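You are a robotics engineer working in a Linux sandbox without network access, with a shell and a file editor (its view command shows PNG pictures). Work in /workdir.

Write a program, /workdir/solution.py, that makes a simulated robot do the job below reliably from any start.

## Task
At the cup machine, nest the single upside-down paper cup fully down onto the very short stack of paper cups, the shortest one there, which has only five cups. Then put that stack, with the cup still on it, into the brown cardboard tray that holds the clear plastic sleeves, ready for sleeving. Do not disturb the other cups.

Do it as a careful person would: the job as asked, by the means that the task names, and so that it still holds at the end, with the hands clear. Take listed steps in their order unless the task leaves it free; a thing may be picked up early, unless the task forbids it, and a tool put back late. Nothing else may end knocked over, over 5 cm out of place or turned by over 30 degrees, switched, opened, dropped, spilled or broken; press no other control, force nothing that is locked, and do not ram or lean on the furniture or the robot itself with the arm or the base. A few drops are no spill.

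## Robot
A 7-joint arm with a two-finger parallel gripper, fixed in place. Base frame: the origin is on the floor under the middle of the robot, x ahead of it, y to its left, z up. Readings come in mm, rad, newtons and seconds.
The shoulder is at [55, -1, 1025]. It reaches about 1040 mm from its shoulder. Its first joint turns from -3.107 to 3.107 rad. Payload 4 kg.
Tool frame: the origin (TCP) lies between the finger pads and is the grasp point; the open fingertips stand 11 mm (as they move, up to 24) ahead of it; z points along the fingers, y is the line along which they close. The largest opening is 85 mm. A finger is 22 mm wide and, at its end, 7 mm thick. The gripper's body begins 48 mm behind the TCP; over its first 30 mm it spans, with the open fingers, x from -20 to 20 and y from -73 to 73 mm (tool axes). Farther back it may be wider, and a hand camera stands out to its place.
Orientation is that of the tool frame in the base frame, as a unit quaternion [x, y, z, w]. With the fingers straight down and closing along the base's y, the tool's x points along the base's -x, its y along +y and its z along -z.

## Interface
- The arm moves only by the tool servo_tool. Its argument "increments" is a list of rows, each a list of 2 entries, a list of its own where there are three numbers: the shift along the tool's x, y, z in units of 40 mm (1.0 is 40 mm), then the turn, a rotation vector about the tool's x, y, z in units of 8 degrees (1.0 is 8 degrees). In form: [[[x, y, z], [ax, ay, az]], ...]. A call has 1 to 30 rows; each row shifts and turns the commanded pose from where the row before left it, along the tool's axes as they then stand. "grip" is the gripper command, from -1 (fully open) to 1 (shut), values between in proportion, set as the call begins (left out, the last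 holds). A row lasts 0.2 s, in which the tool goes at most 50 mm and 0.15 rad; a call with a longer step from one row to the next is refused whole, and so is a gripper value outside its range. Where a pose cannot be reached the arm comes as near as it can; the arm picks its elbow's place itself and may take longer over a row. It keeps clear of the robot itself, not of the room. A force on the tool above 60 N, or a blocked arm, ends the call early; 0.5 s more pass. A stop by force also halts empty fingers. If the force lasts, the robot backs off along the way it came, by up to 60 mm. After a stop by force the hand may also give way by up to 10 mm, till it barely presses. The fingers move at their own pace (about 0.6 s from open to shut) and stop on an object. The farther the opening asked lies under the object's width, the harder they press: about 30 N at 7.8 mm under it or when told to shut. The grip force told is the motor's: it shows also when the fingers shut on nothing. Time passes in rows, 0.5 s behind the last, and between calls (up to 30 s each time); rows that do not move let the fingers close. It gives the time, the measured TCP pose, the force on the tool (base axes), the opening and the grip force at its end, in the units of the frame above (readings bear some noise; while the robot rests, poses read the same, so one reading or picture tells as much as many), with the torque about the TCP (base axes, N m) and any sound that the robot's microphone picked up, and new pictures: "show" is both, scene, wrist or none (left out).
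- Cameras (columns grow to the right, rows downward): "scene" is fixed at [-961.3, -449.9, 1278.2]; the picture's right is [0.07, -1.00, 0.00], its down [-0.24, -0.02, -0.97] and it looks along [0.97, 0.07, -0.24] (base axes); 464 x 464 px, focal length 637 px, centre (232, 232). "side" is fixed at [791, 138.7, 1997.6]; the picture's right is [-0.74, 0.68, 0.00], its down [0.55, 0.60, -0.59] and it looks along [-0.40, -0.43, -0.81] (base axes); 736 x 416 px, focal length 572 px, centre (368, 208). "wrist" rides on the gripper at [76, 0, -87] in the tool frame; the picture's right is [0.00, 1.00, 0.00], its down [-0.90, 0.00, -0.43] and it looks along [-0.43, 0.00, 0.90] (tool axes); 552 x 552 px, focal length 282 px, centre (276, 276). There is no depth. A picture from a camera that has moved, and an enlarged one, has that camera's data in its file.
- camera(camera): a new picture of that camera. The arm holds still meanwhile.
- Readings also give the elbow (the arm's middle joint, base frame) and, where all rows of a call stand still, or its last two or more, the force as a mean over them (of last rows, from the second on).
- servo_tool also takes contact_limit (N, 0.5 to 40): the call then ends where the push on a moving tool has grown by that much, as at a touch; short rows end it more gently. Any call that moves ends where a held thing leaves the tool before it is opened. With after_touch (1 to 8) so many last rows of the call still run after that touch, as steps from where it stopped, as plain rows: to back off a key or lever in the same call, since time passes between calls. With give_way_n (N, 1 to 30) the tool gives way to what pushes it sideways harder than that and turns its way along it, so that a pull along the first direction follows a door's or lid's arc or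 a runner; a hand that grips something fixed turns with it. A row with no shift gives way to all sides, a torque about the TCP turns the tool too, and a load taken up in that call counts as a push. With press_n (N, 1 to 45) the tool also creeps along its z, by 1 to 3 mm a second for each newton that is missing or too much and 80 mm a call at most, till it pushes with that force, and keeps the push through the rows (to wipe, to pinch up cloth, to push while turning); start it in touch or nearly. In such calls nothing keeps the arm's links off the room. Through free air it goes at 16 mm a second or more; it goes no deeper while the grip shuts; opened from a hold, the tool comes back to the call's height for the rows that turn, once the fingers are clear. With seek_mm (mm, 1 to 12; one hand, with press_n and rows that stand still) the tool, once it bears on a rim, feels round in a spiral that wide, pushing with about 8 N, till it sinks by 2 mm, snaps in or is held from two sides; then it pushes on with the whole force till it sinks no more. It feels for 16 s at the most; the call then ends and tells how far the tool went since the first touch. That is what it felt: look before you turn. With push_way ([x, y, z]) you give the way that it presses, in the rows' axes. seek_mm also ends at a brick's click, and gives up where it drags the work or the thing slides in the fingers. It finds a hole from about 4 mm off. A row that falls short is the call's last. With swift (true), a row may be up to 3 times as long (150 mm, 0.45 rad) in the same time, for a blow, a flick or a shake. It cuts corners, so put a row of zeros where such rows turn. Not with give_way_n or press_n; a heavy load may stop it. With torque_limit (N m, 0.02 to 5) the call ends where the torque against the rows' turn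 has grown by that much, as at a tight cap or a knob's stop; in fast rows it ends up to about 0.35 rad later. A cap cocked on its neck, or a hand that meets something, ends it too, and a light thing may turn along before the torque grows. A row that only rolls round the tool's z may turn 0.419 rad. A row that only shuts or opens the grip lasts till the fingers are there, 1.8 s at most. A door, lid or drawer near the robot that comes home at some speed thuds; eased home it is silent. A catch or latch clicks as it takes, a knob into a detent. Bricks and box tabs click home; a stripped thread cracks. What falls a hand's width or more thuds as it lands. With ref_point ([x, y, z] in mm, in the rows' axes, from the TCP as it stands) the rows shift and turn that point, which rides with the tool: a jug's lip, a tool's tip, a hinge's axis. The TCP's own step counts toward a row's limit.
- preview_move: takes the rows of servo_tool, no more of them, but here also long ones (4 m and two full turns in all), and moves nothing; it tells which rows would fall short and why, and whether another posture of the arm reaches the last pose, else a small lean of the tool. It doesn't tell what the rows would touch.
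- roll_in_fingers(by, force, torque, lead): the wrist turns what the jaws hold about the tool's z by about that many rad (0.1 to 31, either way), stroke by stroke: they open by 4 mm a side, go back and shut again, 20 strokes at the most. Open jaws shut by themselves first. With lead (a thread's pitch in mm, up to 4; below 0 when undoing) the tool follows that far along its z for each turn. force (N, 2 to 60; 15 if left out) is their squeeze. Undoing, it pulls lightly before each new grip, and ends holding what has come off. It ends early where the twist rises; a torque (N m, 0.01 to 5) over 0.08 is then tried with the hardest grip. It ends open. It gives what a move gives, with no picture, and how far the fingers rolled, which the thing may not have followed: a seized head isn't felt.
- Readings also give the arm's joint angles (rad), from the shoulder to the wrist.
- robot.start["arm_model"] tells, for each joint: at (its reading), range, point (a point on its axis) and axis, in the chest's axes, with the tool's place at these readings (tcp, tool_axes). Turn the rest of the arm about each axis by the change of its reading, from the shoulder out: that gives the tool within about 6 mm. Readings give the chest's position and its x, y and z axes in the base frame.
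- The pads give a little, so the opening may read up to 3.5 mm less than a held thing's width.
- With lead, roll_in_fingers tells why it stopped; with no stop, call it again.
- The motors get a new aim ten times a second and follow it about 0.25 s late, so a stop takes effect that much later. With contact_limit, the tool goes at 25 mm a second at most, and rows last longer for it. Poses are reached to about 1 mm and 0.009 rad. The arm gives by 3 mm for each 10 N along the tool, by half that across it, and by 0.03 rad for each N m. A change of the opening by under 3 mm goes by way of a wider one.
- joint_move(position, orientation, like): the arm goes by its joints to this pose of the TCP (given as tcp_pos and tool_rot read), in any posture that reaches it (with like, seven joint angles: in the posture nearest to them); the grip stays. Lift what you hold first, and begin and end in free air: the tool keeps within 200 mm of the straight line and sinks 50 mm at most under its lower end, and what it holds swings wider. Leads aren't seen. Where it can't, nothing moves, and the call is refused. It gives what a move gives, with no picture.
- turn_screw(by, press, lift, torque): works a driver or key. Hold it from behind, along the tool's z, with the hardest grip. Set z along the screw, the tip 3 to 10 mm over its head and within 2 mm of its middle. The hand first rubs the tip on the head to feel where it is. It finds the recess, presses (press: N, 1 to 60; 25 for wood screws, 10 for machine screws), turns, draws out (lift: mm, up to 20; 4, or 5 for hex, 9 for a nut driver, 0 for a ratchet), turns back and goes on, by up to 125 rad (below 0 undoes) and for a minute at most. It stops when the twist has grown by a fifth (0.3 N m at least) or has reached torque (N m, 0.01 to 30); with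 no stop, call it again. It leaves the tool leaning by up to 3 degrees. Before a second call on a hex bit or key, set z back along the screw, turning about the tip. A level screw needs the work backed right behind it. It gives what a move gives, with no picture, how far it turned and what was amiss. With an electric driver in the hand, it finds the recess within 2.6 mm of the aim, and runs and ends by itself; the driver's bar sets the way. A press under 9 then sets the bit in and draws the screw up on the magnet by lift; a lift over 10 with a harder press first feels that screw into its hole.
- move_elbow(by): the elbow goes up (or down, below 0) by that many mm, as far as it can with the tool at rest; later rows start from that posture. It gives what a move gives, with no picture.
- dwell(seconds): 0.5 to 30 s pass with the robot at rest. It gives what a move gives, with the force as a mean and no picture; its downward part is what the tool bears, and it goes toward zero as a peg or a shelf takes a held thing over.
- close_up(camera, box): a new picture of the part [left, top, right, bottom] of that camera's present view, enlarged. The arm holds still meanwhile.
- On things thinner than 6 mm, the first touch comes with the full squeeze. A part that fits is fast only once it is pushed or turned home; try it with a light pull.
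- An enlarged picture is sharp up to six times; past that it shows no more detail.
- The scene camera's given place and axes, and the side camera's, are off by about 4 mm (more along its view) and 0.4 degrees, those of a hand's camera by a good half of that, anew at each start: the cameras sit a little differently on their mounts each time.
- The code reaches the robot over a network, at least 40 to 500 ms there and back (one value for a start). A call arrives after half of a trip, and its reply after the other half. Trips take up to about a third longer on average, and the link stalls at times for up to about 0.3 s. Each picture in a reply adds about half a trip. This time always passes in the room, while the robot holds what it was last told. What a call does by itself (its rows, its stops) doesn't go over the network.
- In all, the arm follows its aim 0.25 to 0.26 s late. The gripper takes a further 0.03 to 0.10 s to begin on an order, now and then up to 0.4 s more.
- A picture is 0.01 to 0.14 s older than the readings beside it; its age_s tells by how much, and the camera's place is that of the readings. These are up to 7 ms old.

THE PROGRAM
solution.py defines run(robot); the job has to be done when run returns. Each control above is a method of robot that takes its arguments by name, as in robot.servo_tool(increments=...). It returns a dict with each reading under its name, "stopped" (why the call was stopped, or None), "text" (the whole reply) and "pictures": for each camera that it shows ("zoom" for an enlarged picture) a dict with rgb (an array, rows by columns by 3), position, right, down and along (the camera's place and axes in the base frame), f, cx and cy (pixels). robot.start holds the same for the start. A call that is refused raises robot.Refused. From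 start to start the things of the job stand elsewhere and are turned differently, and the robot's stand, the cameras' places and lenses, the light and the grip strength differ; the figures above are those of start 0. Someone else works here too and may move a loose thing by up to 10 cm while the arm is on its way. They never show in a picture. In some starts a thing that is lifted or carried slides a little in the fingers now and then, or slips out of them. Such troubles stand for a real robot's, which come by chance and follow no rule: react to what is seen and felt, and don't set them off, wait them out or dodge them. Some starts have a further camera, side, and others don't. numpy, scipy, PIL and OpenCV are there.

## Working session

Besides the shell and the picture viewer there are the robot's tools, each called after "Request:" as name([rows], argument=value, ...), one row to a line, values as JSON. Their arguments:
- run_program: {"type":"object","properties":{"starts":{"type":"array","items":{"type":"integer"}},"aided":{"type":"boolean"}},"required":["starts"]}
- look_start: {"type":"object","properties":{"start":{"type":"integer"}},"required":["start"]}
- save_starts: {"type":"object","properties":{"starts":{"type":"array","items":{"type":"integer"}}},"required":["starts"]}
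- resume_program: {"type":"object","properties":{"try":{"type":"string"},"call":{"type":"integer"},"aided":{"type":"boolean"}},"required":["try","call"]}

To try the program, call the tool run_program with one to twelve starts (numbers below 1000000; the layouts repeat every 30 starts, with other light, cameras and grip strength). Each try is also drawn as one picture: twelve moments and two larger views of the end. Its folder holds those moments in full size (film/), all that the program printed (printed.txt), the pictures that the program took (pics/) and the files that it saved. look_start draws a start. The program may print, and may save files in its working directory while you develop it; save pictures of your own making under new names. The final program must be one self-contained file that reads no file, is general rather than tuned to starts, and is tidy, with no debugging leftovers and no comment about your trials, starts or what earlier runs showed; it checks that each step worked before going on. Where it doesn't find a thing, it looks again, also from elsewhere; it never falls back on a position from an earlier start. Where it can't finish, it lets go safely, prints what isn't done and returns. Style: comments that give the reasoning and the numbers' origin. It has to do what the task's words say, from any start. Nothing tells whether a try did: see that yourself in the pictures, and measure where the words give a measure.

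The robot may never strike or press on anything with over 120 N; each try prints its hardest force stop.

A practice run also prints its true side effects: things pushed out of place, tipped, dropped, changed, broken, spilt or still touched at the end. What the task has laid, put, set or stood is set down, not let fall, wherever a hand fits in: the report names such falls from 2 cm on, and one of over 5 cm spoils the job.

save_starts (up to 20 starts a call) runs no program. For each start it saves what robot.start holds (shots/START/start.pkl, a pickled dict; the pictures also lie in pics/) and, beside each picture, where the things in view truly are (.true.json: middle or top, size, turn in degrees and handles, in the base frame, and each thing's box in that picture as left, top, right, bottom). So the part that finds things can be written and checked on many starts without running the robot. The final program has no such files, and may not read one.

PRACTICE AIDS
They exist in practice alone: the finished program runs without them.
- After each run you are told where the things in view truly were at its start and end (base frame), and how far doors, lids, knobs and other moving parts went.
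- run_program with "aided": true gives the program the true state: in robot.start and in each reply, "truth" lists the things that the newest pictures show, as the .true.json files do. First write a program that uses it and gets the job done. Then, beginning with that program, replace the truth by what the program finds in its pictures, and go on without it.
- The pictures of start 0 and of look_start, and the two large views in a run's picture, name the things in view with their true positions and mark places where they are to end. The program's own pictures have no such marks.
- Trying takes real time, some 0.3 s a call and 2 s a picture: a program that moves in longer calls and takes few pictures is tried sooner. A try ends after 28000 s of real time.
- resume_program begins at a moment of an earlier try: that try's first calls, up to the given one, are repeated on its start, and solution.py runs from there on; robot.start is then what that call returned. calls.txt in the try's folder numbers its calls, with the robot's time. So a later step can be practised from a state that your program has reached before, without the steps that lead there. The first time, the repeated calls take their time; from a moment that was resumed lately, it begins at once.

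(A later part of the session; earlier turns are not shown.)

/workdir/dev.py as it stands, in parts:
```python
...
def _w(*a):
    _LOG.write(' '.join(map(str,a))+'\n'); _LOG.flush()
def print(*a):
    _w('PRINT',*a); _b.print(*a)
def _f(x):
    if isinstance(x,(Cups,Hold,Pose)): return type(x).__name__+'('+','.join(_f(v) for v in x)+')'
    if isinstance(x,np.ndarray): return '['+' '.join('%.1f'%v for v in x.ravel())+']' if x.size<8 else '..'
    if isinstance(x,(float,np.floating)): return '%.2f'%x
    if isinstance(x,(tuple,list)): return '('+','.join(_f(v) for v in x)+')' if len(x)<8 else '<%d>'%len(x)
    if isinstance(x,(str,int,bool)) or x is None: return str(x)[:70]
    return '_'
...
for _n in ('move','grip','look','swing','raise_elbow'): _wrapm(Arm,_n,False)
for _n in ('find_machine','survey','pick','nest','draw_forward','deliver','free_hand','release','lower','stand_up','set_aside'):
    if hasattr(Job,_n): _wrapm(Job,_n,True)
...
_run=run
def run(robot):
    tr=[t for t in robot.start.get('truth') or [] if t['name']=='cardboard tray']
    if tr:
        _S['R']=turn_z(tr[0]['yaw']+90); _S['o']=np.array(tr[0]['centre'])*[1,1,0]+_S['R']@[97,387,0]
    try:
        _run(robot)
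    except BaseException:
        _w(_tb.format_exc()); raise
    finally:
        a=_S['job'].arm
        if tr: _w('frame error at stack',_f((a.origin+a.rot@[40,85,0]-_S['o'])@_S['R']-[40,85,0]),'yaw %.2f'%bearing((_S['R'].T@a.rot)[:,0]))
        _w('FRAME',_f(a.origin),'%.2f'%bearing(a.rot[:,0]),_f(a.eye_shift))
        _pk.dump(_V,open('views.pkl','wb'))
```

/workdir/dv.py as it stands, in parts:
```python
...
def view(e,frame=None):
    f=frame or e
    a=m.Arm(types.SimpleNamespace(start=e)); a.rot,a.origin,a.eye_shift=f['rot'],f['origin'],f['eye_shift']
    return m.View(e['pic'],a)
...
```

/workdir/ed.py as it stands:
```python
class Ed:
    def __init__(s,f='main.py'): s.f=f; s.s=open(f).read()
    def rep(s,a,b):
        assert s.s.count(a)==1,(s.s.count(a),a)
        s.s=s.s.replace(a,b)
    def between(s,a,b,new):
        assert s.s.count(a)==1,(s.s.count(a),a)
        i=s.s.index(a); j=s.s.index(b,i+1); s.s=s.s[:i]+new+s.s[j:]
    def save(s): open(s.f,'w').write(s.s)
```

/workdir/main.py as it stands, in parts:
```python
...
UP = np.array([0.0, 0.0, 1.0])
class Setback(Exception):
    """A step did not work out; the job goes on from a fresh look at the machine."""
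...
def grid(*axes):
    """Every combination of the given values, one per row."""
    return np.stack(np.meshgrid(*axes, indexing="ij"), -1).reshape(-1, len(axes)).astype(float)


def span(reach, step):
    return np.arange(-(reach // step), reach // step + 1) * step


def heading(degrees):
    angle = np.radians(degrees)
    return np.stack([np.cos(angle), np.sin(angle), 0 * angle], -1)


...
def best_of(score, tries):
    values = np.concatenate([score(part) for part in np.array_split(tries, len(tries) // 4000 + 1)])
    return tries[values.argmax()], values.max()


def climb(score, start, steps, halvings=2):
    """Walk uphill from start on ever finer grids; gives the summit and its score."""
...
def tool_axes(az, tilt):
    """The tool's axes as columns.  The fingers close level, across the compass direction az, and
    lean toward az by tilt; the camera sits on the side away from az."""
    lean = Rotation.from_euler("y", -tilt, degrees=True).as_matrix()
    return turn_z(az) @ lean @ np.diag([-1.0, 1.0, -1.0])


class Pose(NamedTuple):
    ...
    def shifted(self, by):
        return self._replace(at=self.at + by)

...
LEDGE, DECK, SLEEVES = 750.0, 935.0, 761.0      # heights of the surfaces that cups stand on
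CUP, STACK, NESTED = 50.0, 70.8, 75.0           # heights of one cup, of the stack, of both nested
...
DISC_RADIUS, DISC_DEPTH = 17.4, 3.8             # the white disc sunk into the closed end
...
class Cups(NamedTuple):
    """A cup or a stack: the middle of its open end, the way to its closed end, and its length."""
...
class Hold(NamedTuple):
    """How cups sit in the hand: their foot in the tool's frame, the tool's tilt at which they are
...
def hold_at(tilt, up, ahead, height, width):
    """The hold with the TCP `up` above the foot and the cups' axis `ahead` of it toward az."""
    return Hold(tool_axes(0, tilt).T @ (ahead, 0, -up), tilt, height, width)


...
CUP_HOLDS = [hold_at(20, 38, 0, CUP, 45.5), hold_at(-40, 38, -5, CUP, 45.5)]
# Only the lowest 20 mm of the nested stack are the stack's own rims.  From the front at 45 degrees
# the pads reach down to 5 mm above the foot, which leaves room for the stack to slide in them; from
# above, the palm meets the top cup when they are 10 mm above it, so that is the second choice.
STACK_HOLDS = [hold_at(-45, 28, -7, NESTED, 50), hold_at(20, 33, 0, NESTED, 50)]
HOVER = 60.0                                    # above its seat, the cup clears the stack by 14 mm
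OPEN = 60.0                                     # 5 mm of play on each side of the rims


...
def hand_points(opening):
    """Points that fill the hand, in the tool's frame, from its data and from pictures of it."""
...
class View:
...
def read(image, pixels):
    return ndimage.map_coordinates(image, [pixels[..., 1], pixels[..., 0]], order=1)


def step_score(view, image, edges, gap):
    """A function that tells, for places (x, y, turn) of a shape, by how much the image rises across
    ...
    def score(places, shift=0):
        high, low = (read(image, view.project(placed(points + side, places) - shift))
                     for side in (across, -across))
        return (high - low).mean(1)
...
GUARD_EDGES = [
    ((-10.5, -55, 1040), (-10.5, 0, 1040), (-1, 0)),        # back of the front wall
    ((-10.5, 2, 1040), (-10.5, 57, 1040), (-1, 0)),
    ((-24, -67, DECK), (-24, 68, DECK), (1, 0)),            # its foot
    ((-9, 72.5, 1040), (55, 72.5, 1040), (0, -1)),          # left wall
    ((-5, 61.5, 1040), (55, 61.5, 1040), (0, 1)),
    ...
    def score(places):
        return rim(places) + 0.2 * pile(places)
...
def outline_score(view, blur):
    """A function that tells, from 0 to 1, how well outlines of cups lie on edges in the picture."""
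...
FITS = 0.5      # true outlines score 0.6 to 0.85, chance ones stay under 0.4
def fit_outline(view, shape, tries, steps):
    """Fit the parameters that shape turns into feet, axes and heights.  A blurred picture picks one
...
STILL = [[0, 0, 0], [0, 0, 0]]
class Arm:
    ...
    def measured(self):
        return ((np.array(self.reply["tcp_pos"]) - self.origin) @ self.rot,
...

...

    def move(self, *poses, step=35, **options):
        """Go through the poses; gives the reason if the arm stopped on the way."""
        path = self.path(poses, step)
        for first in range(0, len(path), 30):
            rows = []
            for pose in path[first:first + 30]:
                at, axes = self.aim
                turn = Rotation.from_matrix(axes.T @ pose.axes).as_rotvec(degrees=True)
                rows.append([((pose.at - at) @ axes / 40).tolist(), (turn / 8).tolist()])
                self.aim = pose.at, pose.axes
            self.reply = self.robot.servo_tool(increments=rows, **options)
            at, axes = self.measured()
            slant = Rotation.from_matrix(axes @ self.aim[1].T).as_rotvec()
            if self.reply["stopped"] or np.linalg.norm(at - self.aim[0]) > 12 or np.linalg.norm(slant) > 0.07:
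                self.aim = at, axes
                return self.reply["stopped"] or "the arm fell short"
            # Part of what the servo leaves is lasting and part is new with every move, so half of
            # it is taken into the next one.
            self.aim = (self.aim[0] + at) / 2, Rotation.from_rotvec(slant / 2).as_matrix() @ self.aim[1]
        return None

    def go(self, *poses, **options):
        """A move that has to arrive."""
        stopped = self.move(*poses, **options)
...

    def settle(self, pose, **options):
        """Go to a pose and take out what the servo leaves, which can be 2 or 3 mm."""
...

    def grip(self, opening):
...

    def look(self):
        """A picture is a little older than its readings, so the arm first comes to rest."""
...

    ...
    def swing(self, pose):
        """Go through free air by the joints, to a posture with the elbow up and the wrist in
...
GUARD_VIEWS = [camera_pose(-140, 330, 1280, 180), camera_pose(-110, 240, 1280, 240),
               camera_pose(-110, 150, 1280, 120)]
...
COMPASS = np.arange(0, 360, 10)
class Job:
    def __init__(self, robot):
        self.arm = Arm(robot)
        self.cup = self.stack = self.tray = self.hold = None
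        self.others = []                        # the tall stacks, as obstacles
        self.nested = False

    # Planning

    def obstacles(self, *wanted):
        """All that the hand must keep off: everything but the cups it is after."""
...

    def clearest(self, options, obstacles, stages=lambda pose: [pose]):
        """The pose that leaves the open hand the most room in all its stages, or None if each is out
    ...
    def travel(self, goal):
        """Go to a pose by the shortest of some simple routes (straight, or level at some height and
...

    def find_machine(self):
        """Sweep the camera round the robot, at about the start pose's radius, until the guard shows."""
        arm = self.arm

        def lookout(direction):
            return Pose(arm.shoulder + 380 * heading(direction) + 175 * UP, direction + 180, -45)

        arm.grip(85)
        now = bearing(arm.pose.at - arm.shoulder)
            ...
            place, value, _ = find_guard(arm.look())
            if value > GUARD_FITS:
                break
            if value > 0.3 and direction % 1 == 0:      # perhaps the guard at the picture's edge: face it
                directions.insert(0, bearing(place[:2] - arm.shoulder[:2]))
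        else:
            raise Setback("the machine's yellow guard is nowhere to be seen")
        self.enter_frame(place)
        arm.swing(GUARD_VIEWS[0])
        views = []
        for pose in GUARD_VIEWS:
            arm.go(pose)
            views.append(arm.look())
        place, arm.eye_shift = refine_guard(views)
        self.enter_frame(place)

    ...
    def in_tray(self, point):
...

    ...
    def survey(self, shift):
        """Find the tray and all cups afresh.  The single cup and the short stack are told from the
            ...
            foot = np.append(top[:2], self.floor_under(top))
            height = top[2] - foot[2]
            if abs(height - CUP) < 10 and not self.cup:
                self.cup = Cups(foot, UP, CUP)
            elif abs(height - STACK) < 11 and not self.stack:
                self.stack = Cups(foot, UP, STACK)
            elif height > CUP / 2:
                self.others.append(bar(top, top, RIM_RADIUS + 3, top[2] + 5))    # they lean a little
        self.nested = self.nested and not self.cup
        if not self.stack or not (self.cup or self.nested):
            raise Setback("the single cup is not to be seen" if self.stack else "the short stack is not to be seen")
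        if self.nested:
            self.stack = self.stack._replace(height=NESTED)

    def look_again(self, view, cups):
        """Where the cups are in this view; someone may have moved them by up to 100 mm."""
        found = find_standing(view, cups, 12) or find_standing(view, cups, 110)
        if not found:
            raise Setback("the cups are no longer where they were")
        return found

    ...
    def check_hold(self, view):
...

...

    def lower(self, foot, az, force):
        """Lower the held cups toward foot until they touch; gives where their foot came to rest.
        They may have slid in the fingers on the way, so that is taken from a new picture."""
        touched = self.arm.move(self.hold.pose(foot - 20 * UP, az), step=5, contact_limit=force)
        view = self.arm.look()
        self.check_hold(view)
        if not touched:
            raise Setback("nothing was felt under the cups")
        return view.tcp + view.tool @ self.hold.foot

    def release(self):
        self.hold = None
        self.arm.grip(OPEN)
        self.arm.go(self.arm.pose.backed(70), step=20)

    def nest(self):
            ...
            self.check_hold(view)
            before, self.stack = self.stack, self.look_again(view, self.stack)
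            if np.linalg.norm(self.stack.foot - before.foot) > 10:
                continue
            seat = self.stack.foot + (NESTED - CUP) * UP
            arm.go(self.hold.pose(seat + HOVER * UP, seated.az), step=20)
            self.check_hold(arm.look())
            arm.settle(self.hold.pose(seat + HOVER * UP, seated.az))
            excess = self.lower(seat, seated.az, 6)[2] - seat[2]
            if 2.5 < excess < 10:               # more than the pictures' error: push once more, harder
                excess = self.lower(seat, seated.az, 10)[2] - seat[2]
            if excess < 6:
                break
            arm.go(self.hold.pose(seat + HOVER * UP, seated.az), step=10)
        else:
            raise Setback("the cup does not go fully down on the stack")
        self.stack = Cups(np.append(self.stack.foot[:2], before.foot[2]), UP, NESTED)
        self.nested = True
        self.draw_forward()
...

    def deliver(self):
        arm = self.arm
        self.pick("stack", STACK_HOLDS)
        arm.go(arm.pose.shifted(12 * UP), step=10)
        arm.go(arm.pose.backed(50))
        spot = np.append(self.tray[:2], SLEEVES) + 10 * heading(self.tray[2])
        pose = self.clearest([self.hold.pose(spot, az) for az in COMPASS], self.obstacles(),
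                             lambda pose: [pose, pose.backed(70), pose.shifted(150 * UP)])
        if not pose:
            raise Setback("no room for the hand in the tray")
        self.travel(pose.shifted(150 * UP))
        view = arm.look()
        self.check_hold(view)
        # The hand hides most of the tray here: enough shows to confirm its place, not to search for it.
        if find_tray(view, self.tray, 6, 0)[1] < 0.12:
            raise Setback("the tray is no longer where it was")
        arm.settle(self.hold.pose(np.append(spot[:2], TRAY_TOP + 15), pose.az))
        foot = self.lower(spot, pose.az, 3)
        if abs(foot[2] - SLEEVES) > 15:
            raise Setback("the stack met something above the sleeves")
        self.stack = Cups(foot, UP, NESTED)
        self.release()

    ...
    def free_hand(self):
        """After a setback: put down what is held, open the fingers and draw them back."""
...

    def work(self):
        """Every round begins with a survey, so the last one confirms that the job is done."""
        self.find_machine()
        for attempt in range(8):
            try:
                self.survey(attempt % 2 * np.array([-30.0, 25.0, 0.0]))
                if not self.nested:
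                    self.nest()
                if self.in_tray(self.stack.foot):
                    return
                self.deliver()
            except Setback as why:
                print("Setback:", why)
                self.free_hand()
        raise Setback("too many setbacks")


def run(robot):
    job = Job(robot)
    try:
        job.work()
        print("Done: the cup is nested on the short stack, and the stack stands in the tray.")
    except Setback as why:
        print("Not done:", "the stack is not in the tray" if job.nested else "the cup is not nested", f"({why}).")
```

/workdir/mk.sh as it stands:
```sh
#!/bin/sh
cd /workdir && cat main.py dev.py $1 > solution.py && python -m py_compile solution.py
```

View /tmp/a.png

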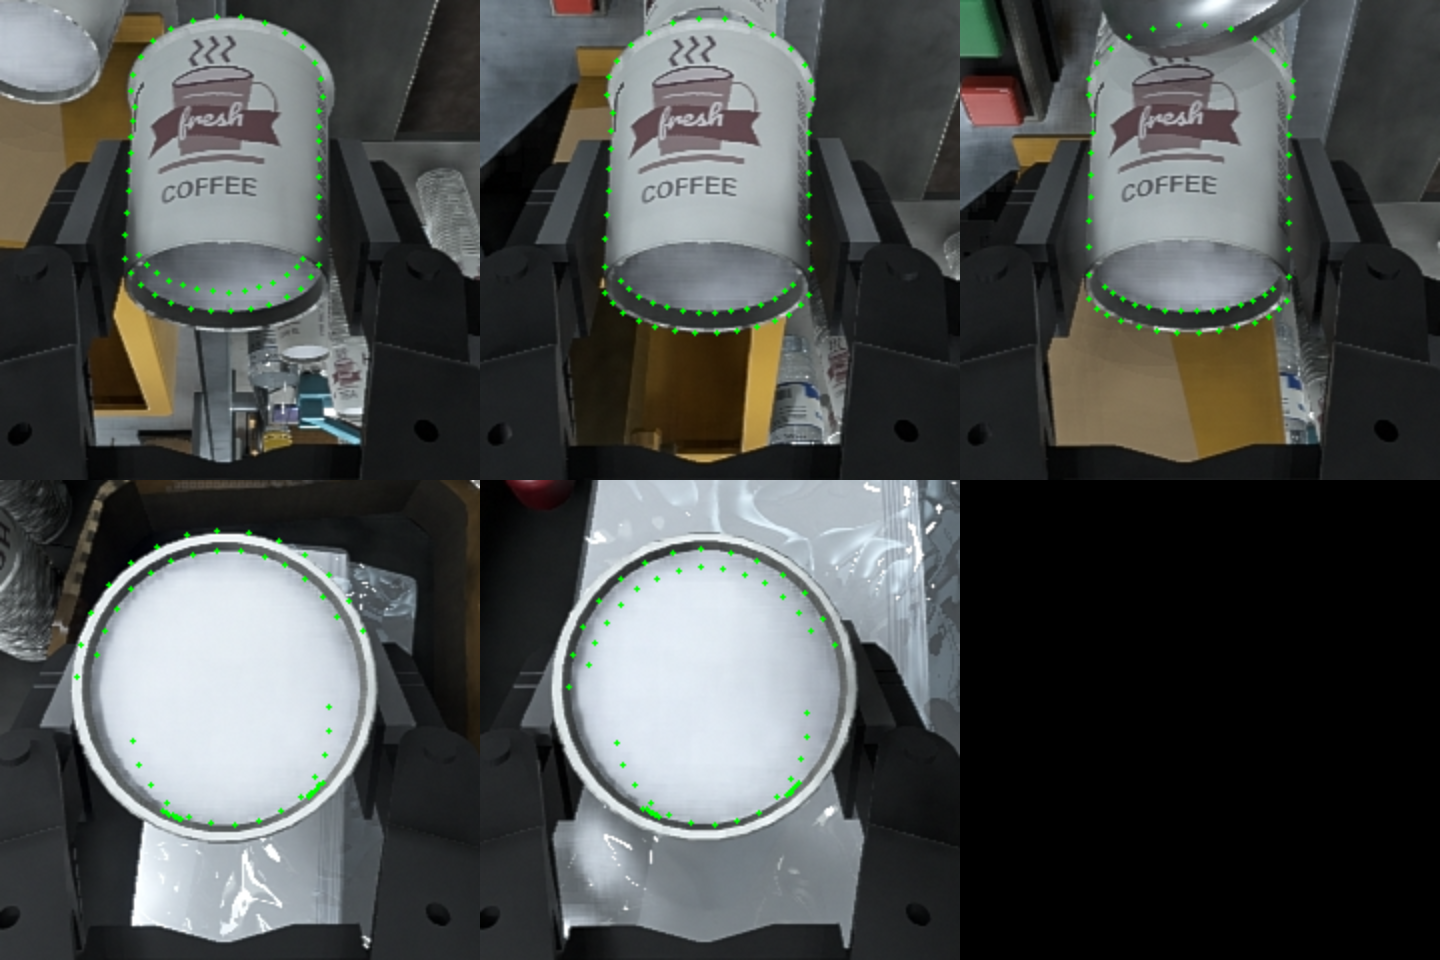

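```bash
cd /workdir && cp main.py main_v019.py && python - <<'E'
from ed import Ed
e=Ed()
e.between('def fit_outline(', '# ------------------------------------------------------------------------------------------ the arm', '''def fit_outline(view, shape, guess, offsets, steps):
    """Fit the parameters that shape turns into feet, axes and heights.  A blurred picture picks one
    of the offsets from the guess.  The closed end has several edges close together and a plain climb
    may settle on the wrong one, so a sharp picture is then searched round the pick and the guess."""
    coarse, fine = outline_score(view, 2.5), outline_score(view, 1.0)
    pick, _ = best_of(lambda fits: coarse(*shape(fits)), guess + offsets)
    around = grid(*[span(4, 1)] * len(steps)) * steps
    fit, _ = best_of(lambda fits: fine(*shape(fits)), np.vstack([pick + around, guess + around]))
    return climb(lambda fits: fine(*shape(fits)), fit, np.array(steps) / 2)


def find_standing(view, cups, reach):
    """The standing cups within reach of where they were, or None."""
    foot, value = fit_outline(view, lambda fits: (fits, UP, cups.height), cups.foot,
                              grid(span(reach, 2), span(reach, 2), [0]), (0.8, 0.8, 0.8))
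    return cups._replace(foot=foot) if value > FITS else None


def find_hold(view, hold):
    """The hold as the picture shows it, or None.  Flat pads let the cups shift and swing only in
    their own plane."""
    def shape(fits):
        axes = np.stack([-np.sin(np.radians(fits[:, 3])), 0 * fits[:, 3], -np.cos(np.radians(fits[:, 3]))], -1)
        return view.tcp + fits[:, :3] @ view.tool.T, axes @ view.tool.T, hold.height
    fit, value = fit_outline(view, shape, np.append(hold.foot, hold.tilt),
                             grid(span(14, 2), [0], span(14, 2), span(15, 3)), (0.8, 0.4, 0.8, 1))
    return hold._replace(foot=fit[:3], tilt=fit[3]) if value > FITS else None


''')
e.save()
E
cat > t_h2.py <<'E'
import numpy as np, glob, sys, main as m, main_v019 as o, dv
from multiprocessing import Pool
def one(d):
    R=dv.raw(d[5:]); out=[]
    for k,e in enumerate(R):
        if not e['hold']: continue
        v=dv.view(e); h=m.Hold(*e['hold']); row=[]
        for mod in (o,m):
            f=mod.fit_outline; rec=[]
            mod.fit_outline=lambda *a: (rec.append(f(*a)),rec[-1])[1]
            mod.find_hold(v,h); mod.fit_outline=f; row.append(rec[0])
        if abs(row[0][1]-row[1][1])>0.005 or row[1][1]<0.55:
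            out.append(f"{d[5:]} #{k} h{h.height:.0f} prior {h.foot.round(1)} {h.tilt:.0f} old {row[0][0].round(1)} {row[0][1]:.2f} new {row[1][0].round(1)} {row[1][1]:.2f}")
    return out
with Pool(4) as p:
    for out in p.map(one,sorted(glob.glob('runs/01[789]_start*')+glob.glob('runs/020_*'))):
        for l in out: print(l)
E
nproc; python t_h2.py
```

```text
2
017_start44 #13 h50 prior [ 9.  -1.  35.5] 19 old [13.3 -1.1 31.3 12.5] 0.51 new [ 7.5 -0.1 36.8 21.9] 0.51
017_start44 #14 h50 prior [13.3 -1.1 31.3] 12 old [ 9.9 -1.3 30.9  1.8] 0.48 new [11.1 -1.2 32.2  9.8] 0.51
017_start44 #16 h75 prior [-14.8   0.   24.7] -45 old [-14.9  -1.   27.7 -44.8] 0.62 new [-13.7  -1.8  23.  -45.1] 0.70
017_start44 #17 h75 prior [-14.9  -1.   27.7] -45 old [-19.3  -1.4  31.8 -44.4] 0.52 new [-14.1  -1.8  23.3 -45.2] 0.60
017_start55 #15 h75 prior [-14.8   0.   24.7] -45 old [-14.2   0.2  30.7 -44.6] 0.58 new [-12.1  -1.   23.2 -45. ] 0.74
017_start55 #16 h75 prior [-14.2   0.2  30.7] -45 old [-17.8  -0.2  33.8 -44. ] 0.48 new [-12.7   0.1  31.5 -42.8] 0.53
017_start56 #14 h75 prior [-14.8   0.   24.7] -45 old [-16.4   0.6  19.5 -48.4] 0.66 new [-13.3   0.8  23.7 -44. ] 0.69
017_start56 #15 h75 prior [-16.4   0.6  19.5] -48 old [-20.6   1.4  31.5 -46. ] 0.50 new [-13.8   0.6  23.4 -45.4] 0.58
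017_start57 #16 h75 prior [-17.7  -0.3  38.2] -33 old [-25.7   0.   40.8 -35.4] 0.57 new [-19.3   1.3  36.6 -33.1] 0.58
017_start58 #15 h75 prior [-14.8   0.   24.7] -45 old [-18.1   0.   19.5 -50. ] 0.67 new [-14.3   0.   23.8 -45. ] 0.72
017_start58 #16 h75 prior [-18.1   0.   19.5] -50 old [-15.1   0.8  36.2 -43.8] 0.53 new [-15.1   0.8  36.2 -43.8] 0.53
017_start60 #15 h75 prior [-13.5   0.4  23.5] -45 old [-17.5   0.8  33.2 -42.9] 0.53 new [-13.    0.4  25.2 -43.9] 0.61
018_start58 #15 h75 prior [-14.8   0.   24.7] -45 old [-16.1   0.5  22.4 -47.4] 0.69 new [-14.2   0.4  24.2 -45. ] 0.72
018_start58 #16 h75 prior [-16.1   0.5  22.4] -47 old [-19.3   0.5  33.1 -43.8] 0.56 new [-14.7   0.5  25.4 -44.6] 0.62
018_start61 #15 h75 prior [-14.8   0.   24.7] -45 old [-16.9  -0.8  26.9 -46.9] 0.61 new [-14.2  -1.   23.5 -45.1] 0.71
018_start63 #14 h75 prior [-14.8   0.   24.7] -45 old [-17.2   1.4  25.1 -46.5] 0.62 new [-15.5   1.   25.3 -45. ] 0.63
018_start63 #15 h75 prior [-17.2   1.4  25.1] -46 old [-23.9   1.6  27.6 -49.4] 0.51 new [-15.9   1.1  21.7 -47.1] 0.59
018_start64 #16 h75 prior [-16.4  -0.2  34.8] -32 old [-29.2  -0.1  24.6 -47.2] 0.55 new [-29.2  -0.1  24.6 -47.2] 0.55
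018_start65 #10 h50 prior [13.   0.  35.7] 20 old [12.   0.8 35.7 16.6] 0.69 new [13.   0.4 34.9 21.5] 0.70
018_start65 #12 h50 prior [12.6  0.5 35. ] 21 old [14.9  0.8 32.8 19.1] 0.53 new [10.   0.3 36.7 22. ] 0.58
018_start65 #14 h75 prior [-14.8   0.   24.7] -45 old [-18.8   0.6  18.3 -51.1] 0.66 new [-15.    0.7  23.  -45.9] 0.73
018_start66 #12 h50 prior [13.7  1.2 33. ] 20 old [11.8  1.4 33.8 16.4] 0.70 new [12.9  1.4 33.5 21. ] 0.73
018_start67 #15 h75 prior [-21.1  -2.2  34.9] -34 old [-37.4  -2.4  28.4 -48.9] 0.54 new [-37.4  -2.4  28.4 -48.9] 0.54
019_start100 #10 h50 prior [13.   0.  35.7] 20 old [ 8.3 -1.1 42.3  3.2] 0.54 new [13.3 -0.8 36.2 18.4] 0.72
019_start101 #15 h75 prior [-13.9  -0.6  23.7] -45 old [-19.5   0.8  32.9 -44. ] 0.51 new [-14.3   0.2  24.2 -44.5] 0.59
019_start102 #11 h50 prior [13.   0.  35.7] 20 old [11.7 -0.2 34.6 18.8] 0.74 new [12.  -0.3 34.6 21.2] 0.75
019_start103 #11 h50 prior [13.   0.  35.7] 20 old [ 8.2  0.6 43.3 12.1] 0.51 new [12.8  1.8 34.5 20. ] 0.70
019_start103 #16 h75 prior [-21.7   1.   22.5] -45 old [-26.4   1.   27.  -45.1] 0.57 new [-22.2   0.9  18.6 -46.8] 0.62
019_start104 #13 h50 prior [12.4  0.  34.6] 20 old [14.5 -0.4 32.5 14.1] 0.49 new [ 9.7  0.8 37.2 21.1] 0.50
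019_start104 #16 h75 prior [-13.4   0.6  24. ] -45 old [-20.7   1.1  33.4 -46.1] 0.49 new [-13.7   0.5  25.5 -45. ] 0.62
019_start105 #14 h75 prior [-14.8   0.   24.7] -45 old [-16.9  -1.   26.7 -47.1] 0.63 new [-14.1  -1.1  24.  -45.1] 0.74
019_start105 #15 h75 prior [-16.9  -1.   26.7] -47 old [-17.4  -0.7  28.4 -47.4] 0.55 new [-13.7  -1.2  24.6 -45.1] 0.65
019_start107 #14 h75 prior [-14.8   0.   24.7] -45 old [-11.5   1.4  27.3 -43.6] 0.63 new [-11.9   1.2  22.1 -45.4] 0.73
019_start107 #15 h75 prior [-11.5   1.4  27.3] -44 old [-16.4   1.9  31.4 -43.5] 0.52 new [-14.7   1.9  25.8 -46.6] 0.54
020_start11 #15 h75 prior [-13.7  -0.3  24. ] -46 old [-16.2  -0.2  32.8 -41.6] 0.54 new [-15.2  -0.3  24.2 -46.2] 0.62
020_start4 #15 h75 prior [-14.8   0.   24.7] -45 old [-17.7  -0.9  26.  -47.5] 0.63 new [-14.2  -1.4  22.4 -45.2] 0.73
020_start4 #16 h75 prior [-17.7  -0.9  26. ] -48 old [-18.9  -1.6  31.2 -43.8] 0.54 new [-14.   -1.7  23.5 -44.5] 0.64
```

```bash
cd /workdir && cat > t_h3.py <<'E'
import numpy as np, glob, sys, time, main as m, dv
from main import grid,span,best_of,climb,outline_score
from multiprocessing import Pool
def A(view, shape, guess, offsets, steps): return m.fit_outline(view,shape,guess,offsets,steps)
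def B(view, shape, guess, offsets, steps, n=40):
    # many short climbs side by side
    coarse, fine = outline_score(view, 2.5), outline_score(view, 1.0)
    tries=guess+offsets
    val=np.concatenate([coarse(*shape(p)) for p in np.array_split(tries,len(tries)//4000+1)])
    fits=np.vstack([tries[np.argsort(-val)[:n]],guess])
    around=grid(*[span(1,1)]*len(steps))*steps
    for scale in (2,2,1,1,1):
        c=fits[:,None]+around*scale
        v=fine(*shape(c.reshape(-1,len(steps)))).reshape(len(fits),-1)
        fits=c[np.arange(len(fits)),v.argmax(1)]
    return climb(lambda f: fine(*shape(f)), fits[v.max(1).argmax()], np.array(steps)/2)
def C(*a): return B(*a,n=120)
def one(d):
    R=dv.raw(d[5:]); out=[]; rng=np.random.default_rng(int(d.split('start')[1])); j=0
    for k,e in enumerate(R):
        if not e['hold']: continue
        v=dv.view(e); h=m.Hold(*e['hold']); j+=1
        def shape(fits):
            axes = np.stack([-np.sin(np.radians(fits[:, 3])), 0 * fits[:, 3], -np.cos(np.radians(fits[:, 3]))], -1)
            return v.tcp + fits[:, :3] @ v.tool.T, axes @ v.tool.T, h.height
        off=grid(span(14, 2), [0], span(14, 2), span(15, 3)); st=np.array((0.8, 0.4, 0.8, 1))
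        ref=max([f(v,shape,np.append(h.foot,h.tilt),off,st) for f in (A,B)],key=lambda r:r[1])
        g=ref[0]*[1,0,1,1]+rng.uniform(-1,1,4)*[8,0,8,10]
        row=[j]
        for f in (A,B,C):
            t=time.process_time(); r=f(v,shape,g,off,st); row+=[ref[1]-r[1],np.linalg.norm((r[0]-ref[0])[:3]),time.process_time()-t]
        out.append(row)
    return out
with Pool(2) as p: o=np.array(sum(p.map(one,sorted(glob.glob('runs/01[89]_start*'))),[]))
for j in range(1,6):
    x=o[o[:,0]==j]
    print(j,len(x),' | '.join('%s bad %d loss %.3f t %.2f'%(n,((x[:,2+3*i]>2.5)&(x[:,1+3*i]>0.01)).sum(),x[:,1+3*i].mean(),x[:,3+3*i].mean()) for i,n in enumerate('ABC')))
E
python t_h3.py
```

```text
1 18 A bad 2 loss 0.022 t 0.40 | B bad 0 loss 0.000 t 0.47 | C bad 0 loss -0.000 t 1.29
2 18 A bad 0 loss 0.001 t 0.39 | B bad 0 loss -0.000 t 0.48 | C bad 0 loss -0.000 t 1.33
3 18 A bad 1 loss 0.004 t 0.40 | B bad 0 loss 0.001 t 0.49 | C bad 0 loss -0.000 t 1.31
4 18 A bad 5 loss 0.022 t 0.40 | B bad 1 loss 0.003 t 0.47 | C bad 0 loss -0.000 t 1.30
5 18 A bad 10 loss 0.049 t 0.39 | B bad 2 loss 0.009 t 0.47 | C bad 1 loss 0.002 t 1.28
```

```bash
cd /workdir && python - <<'E'
from ed import Ed
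e=Ed()
e.between('def best_of(', 'def tool_axes(', '''def scores(score, tries):
    return np.concatenate([score(part) for part in np.array_split(tries, len(tries) // 4000 + 1)])


def best_of(score, tries, count=1):
    return tries[np.argsort(-scores(score, tries))[:count]]


def climb(score, starts, steps, grids=3):
    """Walk uphill from the starts on ever finer grids, of which only the best third goes on to the
    next; gives the highest summit and its score."""
    offsets = np.array(list(itertools.product((0, -1, 1), repeat=len(steps)))) * steps
    for level in range(grids):
        for _ in range(10):
            tries = starts[:, None] + offsets / 2 ** level
            way = scores(score, np.vstack(tries)).reshape(len(tries), -1).argmax(1)
            starts = np.unique(tries[np.arange(len(tries)), way], axis=0)
            if not way.any():
                break
        starts = best_of(score, starts, len(starts) // 3 + 1)
    return starts[0], score(starts)[0]


''')
e.rep('''        place, _ = best_of(score, grid(x + span(48, 6), y + span(48, 6), facing + span(84, 6)))
        place, value = climb(score, place, (3, 3, 3))
''','''        tries = grid(x + span(48, 6), y + span(48, 6), facing + span(84, 6))
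        place, value = climb(score, best_of(score, tries), (3, 3, 3))
''')
e.rep('''                       fit, np.array([1, 1, 0.3, 1, 1, 1]) * gap / 4)''','''                       fit[None], np.array([1, 1, 0.3, 1, 1, 1]) * gap / 4)''')
e.rep('''        scores = [step_score(view, yellow, GUARD_EDGES, gap) for view, (_, _, yellow) in zip(views, finds)]''','''        each = [step_score(view, yellow, GUARD_EDGES, gap) for view, (_, _, yellow) in zip(views, finds)]''')
e.rep('''for view, score in zip(views, scores)),''','''for view, score in zip(views, each)),''')
e.rep('''    place, _ = best_of(score, around + grid(span(reach, 6), span(reach, 6), span(swing, 4)))
    return climb(score, place, (3, 3, 2))
''','''    tries = around + grid(span(reach, 6), span(reach, 6), span(swing, 4))
    return climb(score, best_of(score, tries), (3, 3, 2))
''')
e.between('def fit_outline(', '# ------------------------------------------------------------------------------------------ the arm', '''def fit_outline(view, shape, tries, steps):
    """Fit the parameters that shape turns into feet, axes and heights.  The closed end has several
    edges close together and a single climb may settle on the wrong one, so the hundred tries that do
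    best in a blurred picture all climb in the sharp one."""
    coarse, fine = outline_score(view, 2.5), outline_score(view, 1.0)
    starts = best_of(lambda fits: coarse(*shape(fits)), tries, 100)
    return climb(lambda fits: fine(*shape(fits)), starts, steps, grids=5)


def find_standing(view, cups, reach):
    """The standing cups within reach of where they were, or None."""
    tries = cups.foot + grid(span(reach, 2), span(reach, 2), [0])
    foot, value = fit_outline(view, lambda fits: (fits, UP, cups.height), tries, (1.6, 1.6, 1.6))
    return cups._replace(foot=foot) if value > FITS else None


def find_hold(view, hold):
    """The hold as the picture shows it, or None.  Flat pads let the cups shift and swing only in
    their own plane."""
    def shape(fits):
        axes = np.stack([-np.sin(np.radians(fits[:, 3])), 0 * fits[:, 3], -np.cos(np.radians(fits[:, 3]))], -1)
        return view.tcp + fits[:, :3] @ view.tool.T, axes @ view.tool.T, hold.height
    tries = (*hold.foot, hold.tilt) + grid(span(14, 2), [0], span(14, 2), span(15, 3))
    fit, value = fit_outline(view, shape, tries, (1.6, 0.8, 1.6, 2))
    return hold._replace(foot=fit[:3], tilt=fit[3]) if value > FITS else None


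''')
e.save()
E
cat > t_h4.py <<'E'
import numpy as np, glob, sys, time, main as m, main_v019 as o, dv, re
from multiprocessing import Pool
def rec(mod,fn,*a):
    f=mod.fit_outline; r=[]
    mod.fit_outline=lambda *b: (r.append(f(*b)),r[-1])[1]
    t=time.process_time(); getattr(mod,fn)(*a); mod.fit_outline=f
    return r[0][0],r[0][1],time.process_time()-t
def one(d):
    R=dv.raw(d[5:]); out=[]; j=0; rng=np.random.default_rng(int(d.split('start')[1]))
    L=open(d+'/log.txt').read().split('\n')
    for k,e in enumerate(R):
        v=dv.view(e)
        i=[n for n,l in enumerate(L) if re.search(r'#%d\b'%k,l)][0]
        for l in L[i+1:i+3]:
            g=re.search(r'fit_outline \(\[(.*?)\],([\d.]+)',l)
            if not g: break
            f=np.array(g.group(1).split(),float)
            if len(f)==3:
                H=50. if f[2]<800 else 70.8 if e['hold'] else 75.
                for reach,jit in ((12,5),(110,70)):
                    c=m.Cups(np.array([*(f[:2]+rng.uniform(-jit,jit,2)),750 if f[2]<800 else 935]),m.UP,H)
                    r=rec(m,'find_standing',v,c,reach); out.append((('stand',H,reach),np.linalg.norm(r[0]-f),r[1]-float(g.group(2)),r[1],r[2],d[5:],r[0]-f))
            else:
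                j+=1; h=m.Hold(*e['hold']); r0=rec(m,'find_hold',v,h)
                g=r0[0]*[1,0,1,1]+rng.uniform(-1,1,4)*[8,0,8,10]
                r=rec(m,'find_hold',v,h._replace(foot=g[:3],tilt=g[3]))
                out.append((('hold',j,0),np.linalg.norm((r0[0]-f)[:3]),r0[1]-float(re.search(r'\],([\d.]+)',l).group(1)),r0[1],r0[2],d[5:],r0[0]-f))
                out.append((('hold',j,1),np.linalg.norm((r[0]-r0[0])[:3]),r[1]-r0[1],r[1],r[2],d[5:],r[0]-r0[0]))
    return out
with Pool(2) as p: X=sum(p.map(one,sorted(glob.glob('runs/01[89]_start*'))),[])
for key in sorted({x[0] for x in X}):
    Y=[x for x in X if x[0]==key]; a=np.array([x[1:5] for x in Y])
    print(key,len(Y),'maxdiff %.1f  dscore %.3f..%.3f minscore %.2f tmax %.1f'%(a[:,0].max(),a[:,1].min(),a[:,1].max(),a[:,2].min(),a[:,3].max()),[(x[5][4:],x[6].round(1).tolist(),round(x[2],2)) for x in Y if x[1]>2 and x[2]<0.005][:3])
E
python t_h4.py
```

```text
('hold', 1, 0) 18 maxdiff 10.5  dscore -0.005..0.190 minscore 0.63 tmax 1.9 []
('hold', 1, 1) 18 maxdiff 0.5  dscore -0.002..0.001 minscore 0.63 tmax 1.8 []
('hold', 2, 0) 18 maxdiff 2.1  dscore -0.005..0.033 minscore 0.67 tmax 1.8 [('start67', [1.8, 0.2, -1.1, 4.8], np.float64(0.0))]
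('hold', 2, 1) 18 maxdiff 1.4  dscore -0.003..0.000 minscore 0.67 tmax 1.8 []
('hold', 3, 0) 18 maxdiff 17.4  dscore -0.005..0.051 minscore 0.51 tmax 1.9 [('start62', [9.1, -0.3, -8.0, -1.4], np.float64(-0.0))]
('hold', 3, 1) 18 maxdiff 4.8  dscore -0.002..0.003 minscore 0.51 tmax 1.9 [('start104', [3.7, 0.6, -3.0, 1.5], np.float64(-0.0))]
('hold', 4, 0) 18 maxdiff 9.1  dscore -0.003..0.111 minscore 0.59 tmax 2.3 []
('hold', 4, 1) 18 maxdiff 1.6  dscore -0.002..0.004 minscore 0.59 tmax 2.3 []
('hold', 5, 0) 18 maxdiff 10.5  dscore -0.004..0.132 minscore 0.55 tmax 2.3 [('start64', [-3.0, 1.3, 2.2, -0.8], np.float64(0.0))]
('hold', 5, 1) 18 maxdiff 1.2  dscore -0.007..0.005 minscore 0.55 tmax 2.2 []
('stand', 50.0, 12) 18 maxdiff 0.4  dscore -0.004..0.005 minscore 0.78 tmax 0.8 []
('stand', 50.0, 110) 18 maxdiff 0.4  dscore -0.004..0.005 minscore 0.78 tmax 1.1 []
('stand', 70.8, 12) 18 maxdiff 0.3  dscore -0.005..0.005 minscore 0.68 tmax 0.8 []
('stand', 70.8, 110) 18 maxdiff 0.3  dscore -0.005..0.005 minscore 0.68 tmax 1.1 []
('stand', 75.0, 12) 18 maxdiff 1.9  dscore -0.005..0.004 minscore 0.65 tmax 0.8 []
('stand', 75.0, 110) 18 maxdiff 1.8  dscore -0.005..0.004 minscore 0.65 tmax 1.1 []
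```

```bash
cd /workdir && python - <<'E'
from ed import Ed
e=Ed()
# holds
e.between('# Only the lowest 20 mm of the nested', 'HOVER = ', '''# Only the lowest 20 mm of the nested stack are the stack's own rims.  From the front at 45 degrees
# the pads reach down to 5 mm above the foot, which leaves room for the stack to slide in them; from
# above, the palm meets the top cup when they are 10 mm above it, so that is the second choice.  Where
# neither has room, the top cup is held as before: pushed home, it carries the stack.
STACK_HOLDS = [hold_at(-45, 28, -7, NESTED, 50), hold_at(20, 33, 0, NESTED, 50),
               hold_at(20, 63, 0, NESTED, 45.5), hold_at(-40, 63, -5, NESTED, 45.5)]
''')
# rows
e.between('    def move(self, *poses', '            at, axes = self.measured()\n            slant', '''    def rows_to(self, pose):
        """The rows from the aim to a pose close by: one, unless a stop has left the tool askew."""
        at, axes = self.aim
        self.aim = pose.at, pose.axes
        turn = Rotation.from_matrix(axes.T @ pose.axes).as_rotvec(degrees=True) / 8
        count = int(np.linalg.norm(turn)) + 1
        shifts = [(pose.at - at) @ axes / 40] + [np.zeros(3)] * (count - 1)
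        return [[shift.tolist(), (turn / count).tolist()] for shift in shifts]

    def move(self, *poses, step=35, **options):
        """Go through the poses; gives the reason if the arm stopped on the way."""
        path = self.path(poses, step)
        while path:
            rows = []
            while path and len(rows) < 30:
                rows += self.rows_to(path.pop(0))
            self.reply = self.robot.servo_tool(increments=rows, **options)
''')
e.rep('''        self.nested = False

    # Planning''','''        self.nested = False

    # Planning''')
e.between('    def find_machine(self):', '        def lookout', '''    def find_machine(self, shift):
        """Sweep the camera round the robot, at about the start pose's radius, until the guard shows."""
        arm = self.arm

''')
e.rep('''arm.shoulder + 380 * heading(direction) + 175 * UP, direction''','''arm.shoulder + shift + 380 * heading(direction) + 175 * UP, direction''')
e.rep('''        arm.swing(GUARD_VIEWS[0])
        views = []
        for pose in GUARD_VIEWS:
            arm.go(pose)
''','''        arm.swing(GUARD_VIEWS[0].shifted(shift))
        views = []
        for pose in GUARD_VIEWS:
            arm.go(pose.shifted(shift))
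''')
e.between('''        self.nested = self.nested and not self.cup
''','    def look_again', '''        if not self.stack:
            raise Setback("the short stack is not to be seen")
        self.nested = self.nested and not self.cup
        if self.nested:
            self.stack = self.stack._replace(height=NESTED)

''')
e.between('    def lower(self', '    def release', '''    def lower(self, foot, az, force):
        """Lower the held cups toward foot until they touch; gives how far above it they came to rest.
        They may have slid down in the fingers on the way, which a new picture shows."""
        touched = self.arm.move(self.hold.pose(foot - 20 * UP, az), step=5, contact_limit=force)
        before, view = self.hold, self.arm.look()
        self.check_hold(view)
        if not touched:
            raise Setback("nothing was felt under the cups")
        return min((view.tcp + view.tool @ hold.foot)[2] for hold in (before, self.hold)) - foot[2]

''')
e.rep('''excess = self.lower(seat, seated.az, 6)[2] - seat[2]''','''excess = self.lower(seat, seated.az, 6)''')
e.rep('''excess = self.lower(seat, seated.az, 10)[2] - seat[2]''','''excess = self.lower(seat, seated.az, 10)''')
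e.rep('''    def deliver(self):
''','''    def feel_for_cup(self):
        """No single cup is in sight, so it may be on the stack.  It adds only 4 mm, too little for the
        pictures; the fingertips, set on the edge of the closed end, press it home and feel the height."""
        arm, floor = self.arm, self.stack.foot[2]
        arm.grip(2 * DISC_RADIUS - 4)
        over = self.stack.foot + (NESTED + 35) * UP
        pose = self.clearest([Pose(over, az, tilt) for az in COMPASS for tilt in (0, 20)], self.obstacles(self.stack),
                             lambda pose: [pose.shifted(-20 * UP), pose.shifted(40 * UP)])
        if not pose:
            raise Setback("no room for the hand at the stack")
        self.travel(pose.shifted(40 * UP))
        foot = np.append(self.look_again(arm.look(), self.stack).foot[:2], floor)
        if np.linalg.norm(foot - self.stack.foot) > 10:
            raise Setback("the stack is no longer where it was")
        pose = pose.shifted(foot - self.stack.foot)
        arm.settle(pose, contact_limit=6)
        arm.move(pose.shifted(-25 * UP), step=3, contact_limit=6)
        at, axes = arm.measured()
        height = (hand_points(arm.asked) @ axes.T + at)[:, 2].min() - floor
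        arm.go(pose.shifted(40 * UP))
        if abs(height - NESTED) > (NESTED - STACK) / 2:
            raise Setback(f"the single cup is neither in sight nor on the stack, which is {height:.1f} mm high")
        self.stack, self.nested = Cups(foot, UP, NESTED), True

    def deliver(self):
''')
e.rep('''        foot = self.lower(spot, pose.az, 3)
        if abs(foot[2] - SLEEVES) > 15:
            raise Setback("the stack met something above the sleeves")
        self.stack = Cups(foot, UP, NESTED)
''','''        if self.lower(spot, pose.az, 3) > 15:
            raise Setback("the stack met something above the sleeves")
        self.stack = Cups(spot, UP, NESTED)
''')
e.rep('''        self.hold = None
        arm.grip(max(OPEN, arm.asked))
''','''        if self.hold and not arm.holding:
            self.nested = False                 # a fall may have parted the cup from the stack
        self.hold = None
        arm.grip(max(OPEN, arm.asked))
''')
e.between('    def work(self):','def run(robot)','''    def work(self):
        """Every round begins with a survey, so the last one confirms that the job is done."""
        placed_machine = False
        for attempt in range(10):
            shift = attempt % 3 * np.array([-20.0, 15.0, 0.0])      # each round looks from elsewhere
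            try:
                if not placed_machine:
                    self.find_machine(shift)
                    placed_machine = True
                self.survey(shift)
                if self.nested and self.in_tray(self.stack.foot):
                    return
                if self.cup:
                    self.nest()
                elif not self.nested:
                    self.feel_for_cup()
                if not self.in_tray(self.stack.foot):
                    self.deliver()
            except Setback as why:
                print("Setback:", why)
                self.free_hand()
        raise Setback("too many setbacks")


''')
e.save()
E
sed -i "s/'stand_up','set_aside')/'stand_up','set_aside','feel_for_cup')/" dev.py
cat > inj.py <<'E'

# ===== dev: inject a slip (opens the fingers behind the job's back) =====
import os as _os
_w('cwd',_os.getcwd())
class _Inj:
    def __init__(s,robot,cond): s._r=robot; s.cond=cond; s.done=False
    def __getattr__(s,n): return getattr(s._r,n)
    def servo_tool(s,**k):
        r=s._r.servo_tool(**k); j=_S.get('job')
        if not s.done and j and j.hold:
            p=(np.array(r['tcp_pos'])-j.arm.origin)@j.arm.rot
            if s.cond(j,p):
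                s.done=True; _w('INJECT slip at',_f(p))
                s._r.servo_tool(increments=[STILL]*3,grip=1-2*58/85)
                r2=s._r.servo_tool(increments=[STILL]*3,grip=1-2*j.arm.asked/85)
                r2['stopped']='injected'; r=r2
        return r
_C={
 'cup_top':lambda j,p: j.hold.height==CUP and p[2]>1000,
 'cup_beside':lambda j,p: j.hold.height==CUP and p[2]>1040 and p[0]>-60,
 'cup_hover':lambda j,p: j.hold.height==CUP and j.stack and np.linalg.norm(p[:2]-j.stack.foot[:2])<8,
 'stack_back':lambda j,p: j.hold.height==NESTED and p[2]>1000,
 'stack_tray':lambda j,p: j.hold.height==NESTED and p[1]<-350 and p[2]<960,
 'stack_lift':lambda j,p: j.hold.height==NESTED and p[2]>972,
}
_run2=run
def run(robot):
    import zlib
    key=tuple(np.round(robot.start['tcp_pos'][:2]).astype(int))
    name=_PLAN[zlib.crc32(robot.start['pictures']['wrist']['rgb'].tobytes())%len(_PLAN)] if isinstance(_PLAN,list) else _PLAN
    _w('SCENARIO',name,key); _b.print('SCENARIO',name)
    _run2(_Inj(robot,_C[name]))
E
(cat inj.py; echo "_PLAN='cup_hover'") > /tmp/x.py; ./mk.sh /tmp/x.py && echo ok
```

```text
ok
```

Request:
run_program(starts=[0,19], aided=true)

```text
start 0: the program ran to its end; ended at 235 s after 93 calls; force stops 0; side effects: none; picture: runs/021_start0/film.png
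truly, at the start (base frame, mm): paper cup stack middle [569.0, -389.0, 970.0], turned 37.0 degrees; cardboard tray middle [128.0, -612.0, 784.0], turned -135.0 degrees; main switch middle [-68.0, -710.0, 1310.0], turned to 90.0 degrees (shut 0.0, open 90.0); top cup middle [242.0, -483.0, 859.0], turned 174.0 degrees; top cup middle [259.0, -434.0, 859.0], turned 134.0 degrees; top cup middle [336.0, -472.0, 918.0], turned -80.0 degrees; paper cup stack middle [241.0, -483.0, 815.0], turned 174.0 degrees; top cup middle [306.0, -601.0, 968.0], turned 119.0 degrees; paper cup stack middle [259.0, -434.0, 815.0], turned 134.0 degrees; top cup middle [323.0, -353.0, 876.0], turned -105.0 degrees; top cup middle [336.0, -410.0, 880.0], turned -135.0 degrees; cup shell stack middle [275.0, -711.0, 1180.0], turned -135.0 degrees; paper cup stack middle [306.0, -601.0, 916.0], turned 119.0 degrees
truly, at the end (base frame, mm): paper cup stack middle [132.0, -628.0, 797.0], turned -35.0 degrees; cardboard tray middle [128.0, -612.0, 784.0], turned -135.0 degrees; top cup middle [709.0, -87.0, 947.0], turned 85.0 degrees; top cup middle [752.0, 31.0, 956.0], turned -106.0 degrees; paper cup stack middle [710.0, -87.0, 895.0], turned 85.0 degrees; paper cup stack middle [752.0, 31.0, 903.0], turned -106.0 degrees; top cup middle [658.0, 113.0, 876.0], turned -160.0 degrees; top cup middle [576.0, 180.0, 876.0], turned 66.0 degrees; counted cup stack middle [658.0, 113.0, 823.0], turned -160.0 degrees; paper cup stack middle [710.0, -87.0, 809.0], turned 85.0 degrees; counted cup stack middle [576.0, 180.0, 823.0], turned 66.0 degrees; paper cup stack middle [753.0, 32.0, 813.0], turned -106.0 degrees; top cup middle [502.0, 248.0, 876.0], turned -135.0 degrees; counted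 cup stack middle [640.0, 251.0, 823.0], turned 133.0 degrees; counted cup stack middle [502.0, 248.0, 823.0], turned -135.0 degrees; lid middle [940.0, 142.0, 960.0], turned -135.0 degrees
truly, parts that move: main switch turns from 0 (shut) to 90 (open) degrees: 90 at the start, 90 to 90 on the way, 90 at the end; deck stop button slides from 0 (shut) to 3 (open) mm: -0 at the start, -0 to -0 on the way, -0 at the end; deck start button slides from 0 (shut) to 3 (open) mm: -0 at the start, -0 to -0 on the way, -0 at the end; mould carousel turns from 0 (shut) to 360 (open) degrees: 0 at the start, 0 to 0 on the way, 0 at the end
SCENARIO cup_hover
Setback: injected
Done: the cup is nested on the short stack, and the stack stands in the tray.

start 19: the program ran to its end; ended at 215 s after 105 calls; force stops 0; side effects: none; picture: runs/021_start19/film.png
truly, at the start (base frame, mm): paper cup stack middle [460.0, 568.0, 970.0], turned -109.0 degrees; cardboard tray middle [683.0, 129.0, 784.0], turned -45.0 degrees; top cup middle [424.0, 323.0, 876.0], turned -15.0 degrees; top cup middle [385.0, 360.0, 872.0], turned 151.0 degrees; top cup middle [543.0, 336.0, 918.0], turned 10.0 degrees; top cup middle [481.0, 336.0, 880.0], turned -45.0 degrees; top cup middle [559.0, 398.0, 939.0], turned 105.0 degrees; top cup middle [505.0, 259.0, 859.0], turned -136.0 degrees; top cup middle [581.0, 445.0, 977.0], turned -78.0 degrees; top cup middle [511.0, 379.0, 880.0], turned -135.0 degrees; paper cup stack middle [423.0, 325.0, 823.0], turned -15.0 degrees; paper cup stack middle [543.0, 336.0, 865.0], turned 10.0 degrees; paper cup stack middle [384.0, 361.0, 821.0], turned 151.0 degrees; top cup middle [553.0, 242.0, 859.0], turned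 -96.0 degrees; paper cup stack middle [560.0, 398.0, 886.0], turned 105.0 degrees; paper cup stack middle [481.0, 338.0, 825.0], turned -45.0 degrees
truly, at the end (base frame, mm): paper cup stack middle [701.0, 132.0, 797.0], turned -169.0 degrees; cardboard tray middle [683.0, 129.0, 784.0], turned -45.0 degrees; top cup middle [158.0, 709.0, 947.0], turned 175.0 degrees; top cup middle [40.0, 752.0, 956.0], turned -16.0 degrees; paper cup stack middle [158.0, 710.0, 895.0], turned 175.0 degrees; paper cup stack middle [40.0, 752.0, 903.0], turned -16.0 degrees; top cup middle [-43.0, 658.0, 876.0], turned -70.0 degrees; top cup middle [-110.0, 576.0, 876.0], turned 156.0 degrees; counted cup stack middle [-43.0, 658.0, 823.0], turned -70.0 degrees; paper cup stack middle [157.0, 710.0, 809.0], turned 175.0 degrees; counted cup stack middle [-110.0, 576.0, 823.0], turned 156.0 degrees; paper cup stack middle [39.0, 753.0, 813.0], turned -16.0 degrees; top cup middle [-181.0, 640.0, 876.0], turned -137.0 degrees; top cup middle [-177.0, 502.0, 876.0], turned -45.0 degrees; counted cup stack middle [-181.0, 640.0, 823.0], turned -137.0 degrees; counted cup stack middle [-177.0, 502.0, 823.0], turned -45.0 degrees
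truly, parts that move: main switch turns from 0 (shut) to 90 (open) degrees: 90 at the start, 90 to 90 on the way, 90 at the end; green start button slides from 0 (shut) to 4 (open) mm: -0 at the start, -0 to -0 on the way, -0 at the end; deck stop button slides from 0 (shut) to 3 (open) mm: -0 at the start, -0 to -0 on the way, -0 at the end; deck start button slides from 0 (shut) to 3 (open) mm: -0 at the start, -0 to -0 on the way, -0 at the end; red stop button slides from 0 (shut) to 4 (open) mm: -0 at the start, -0 to -0 on the way, -0 at the end; mould carousel turns from 0 (shut) to 360 (open) degrees: 0 at the start, 0 to 0 on the way, 0 at the end
SCENARIO cup_hover
Setback: injected
Done: the cup is nested on the short stack, and the stack stands in the tray.
```

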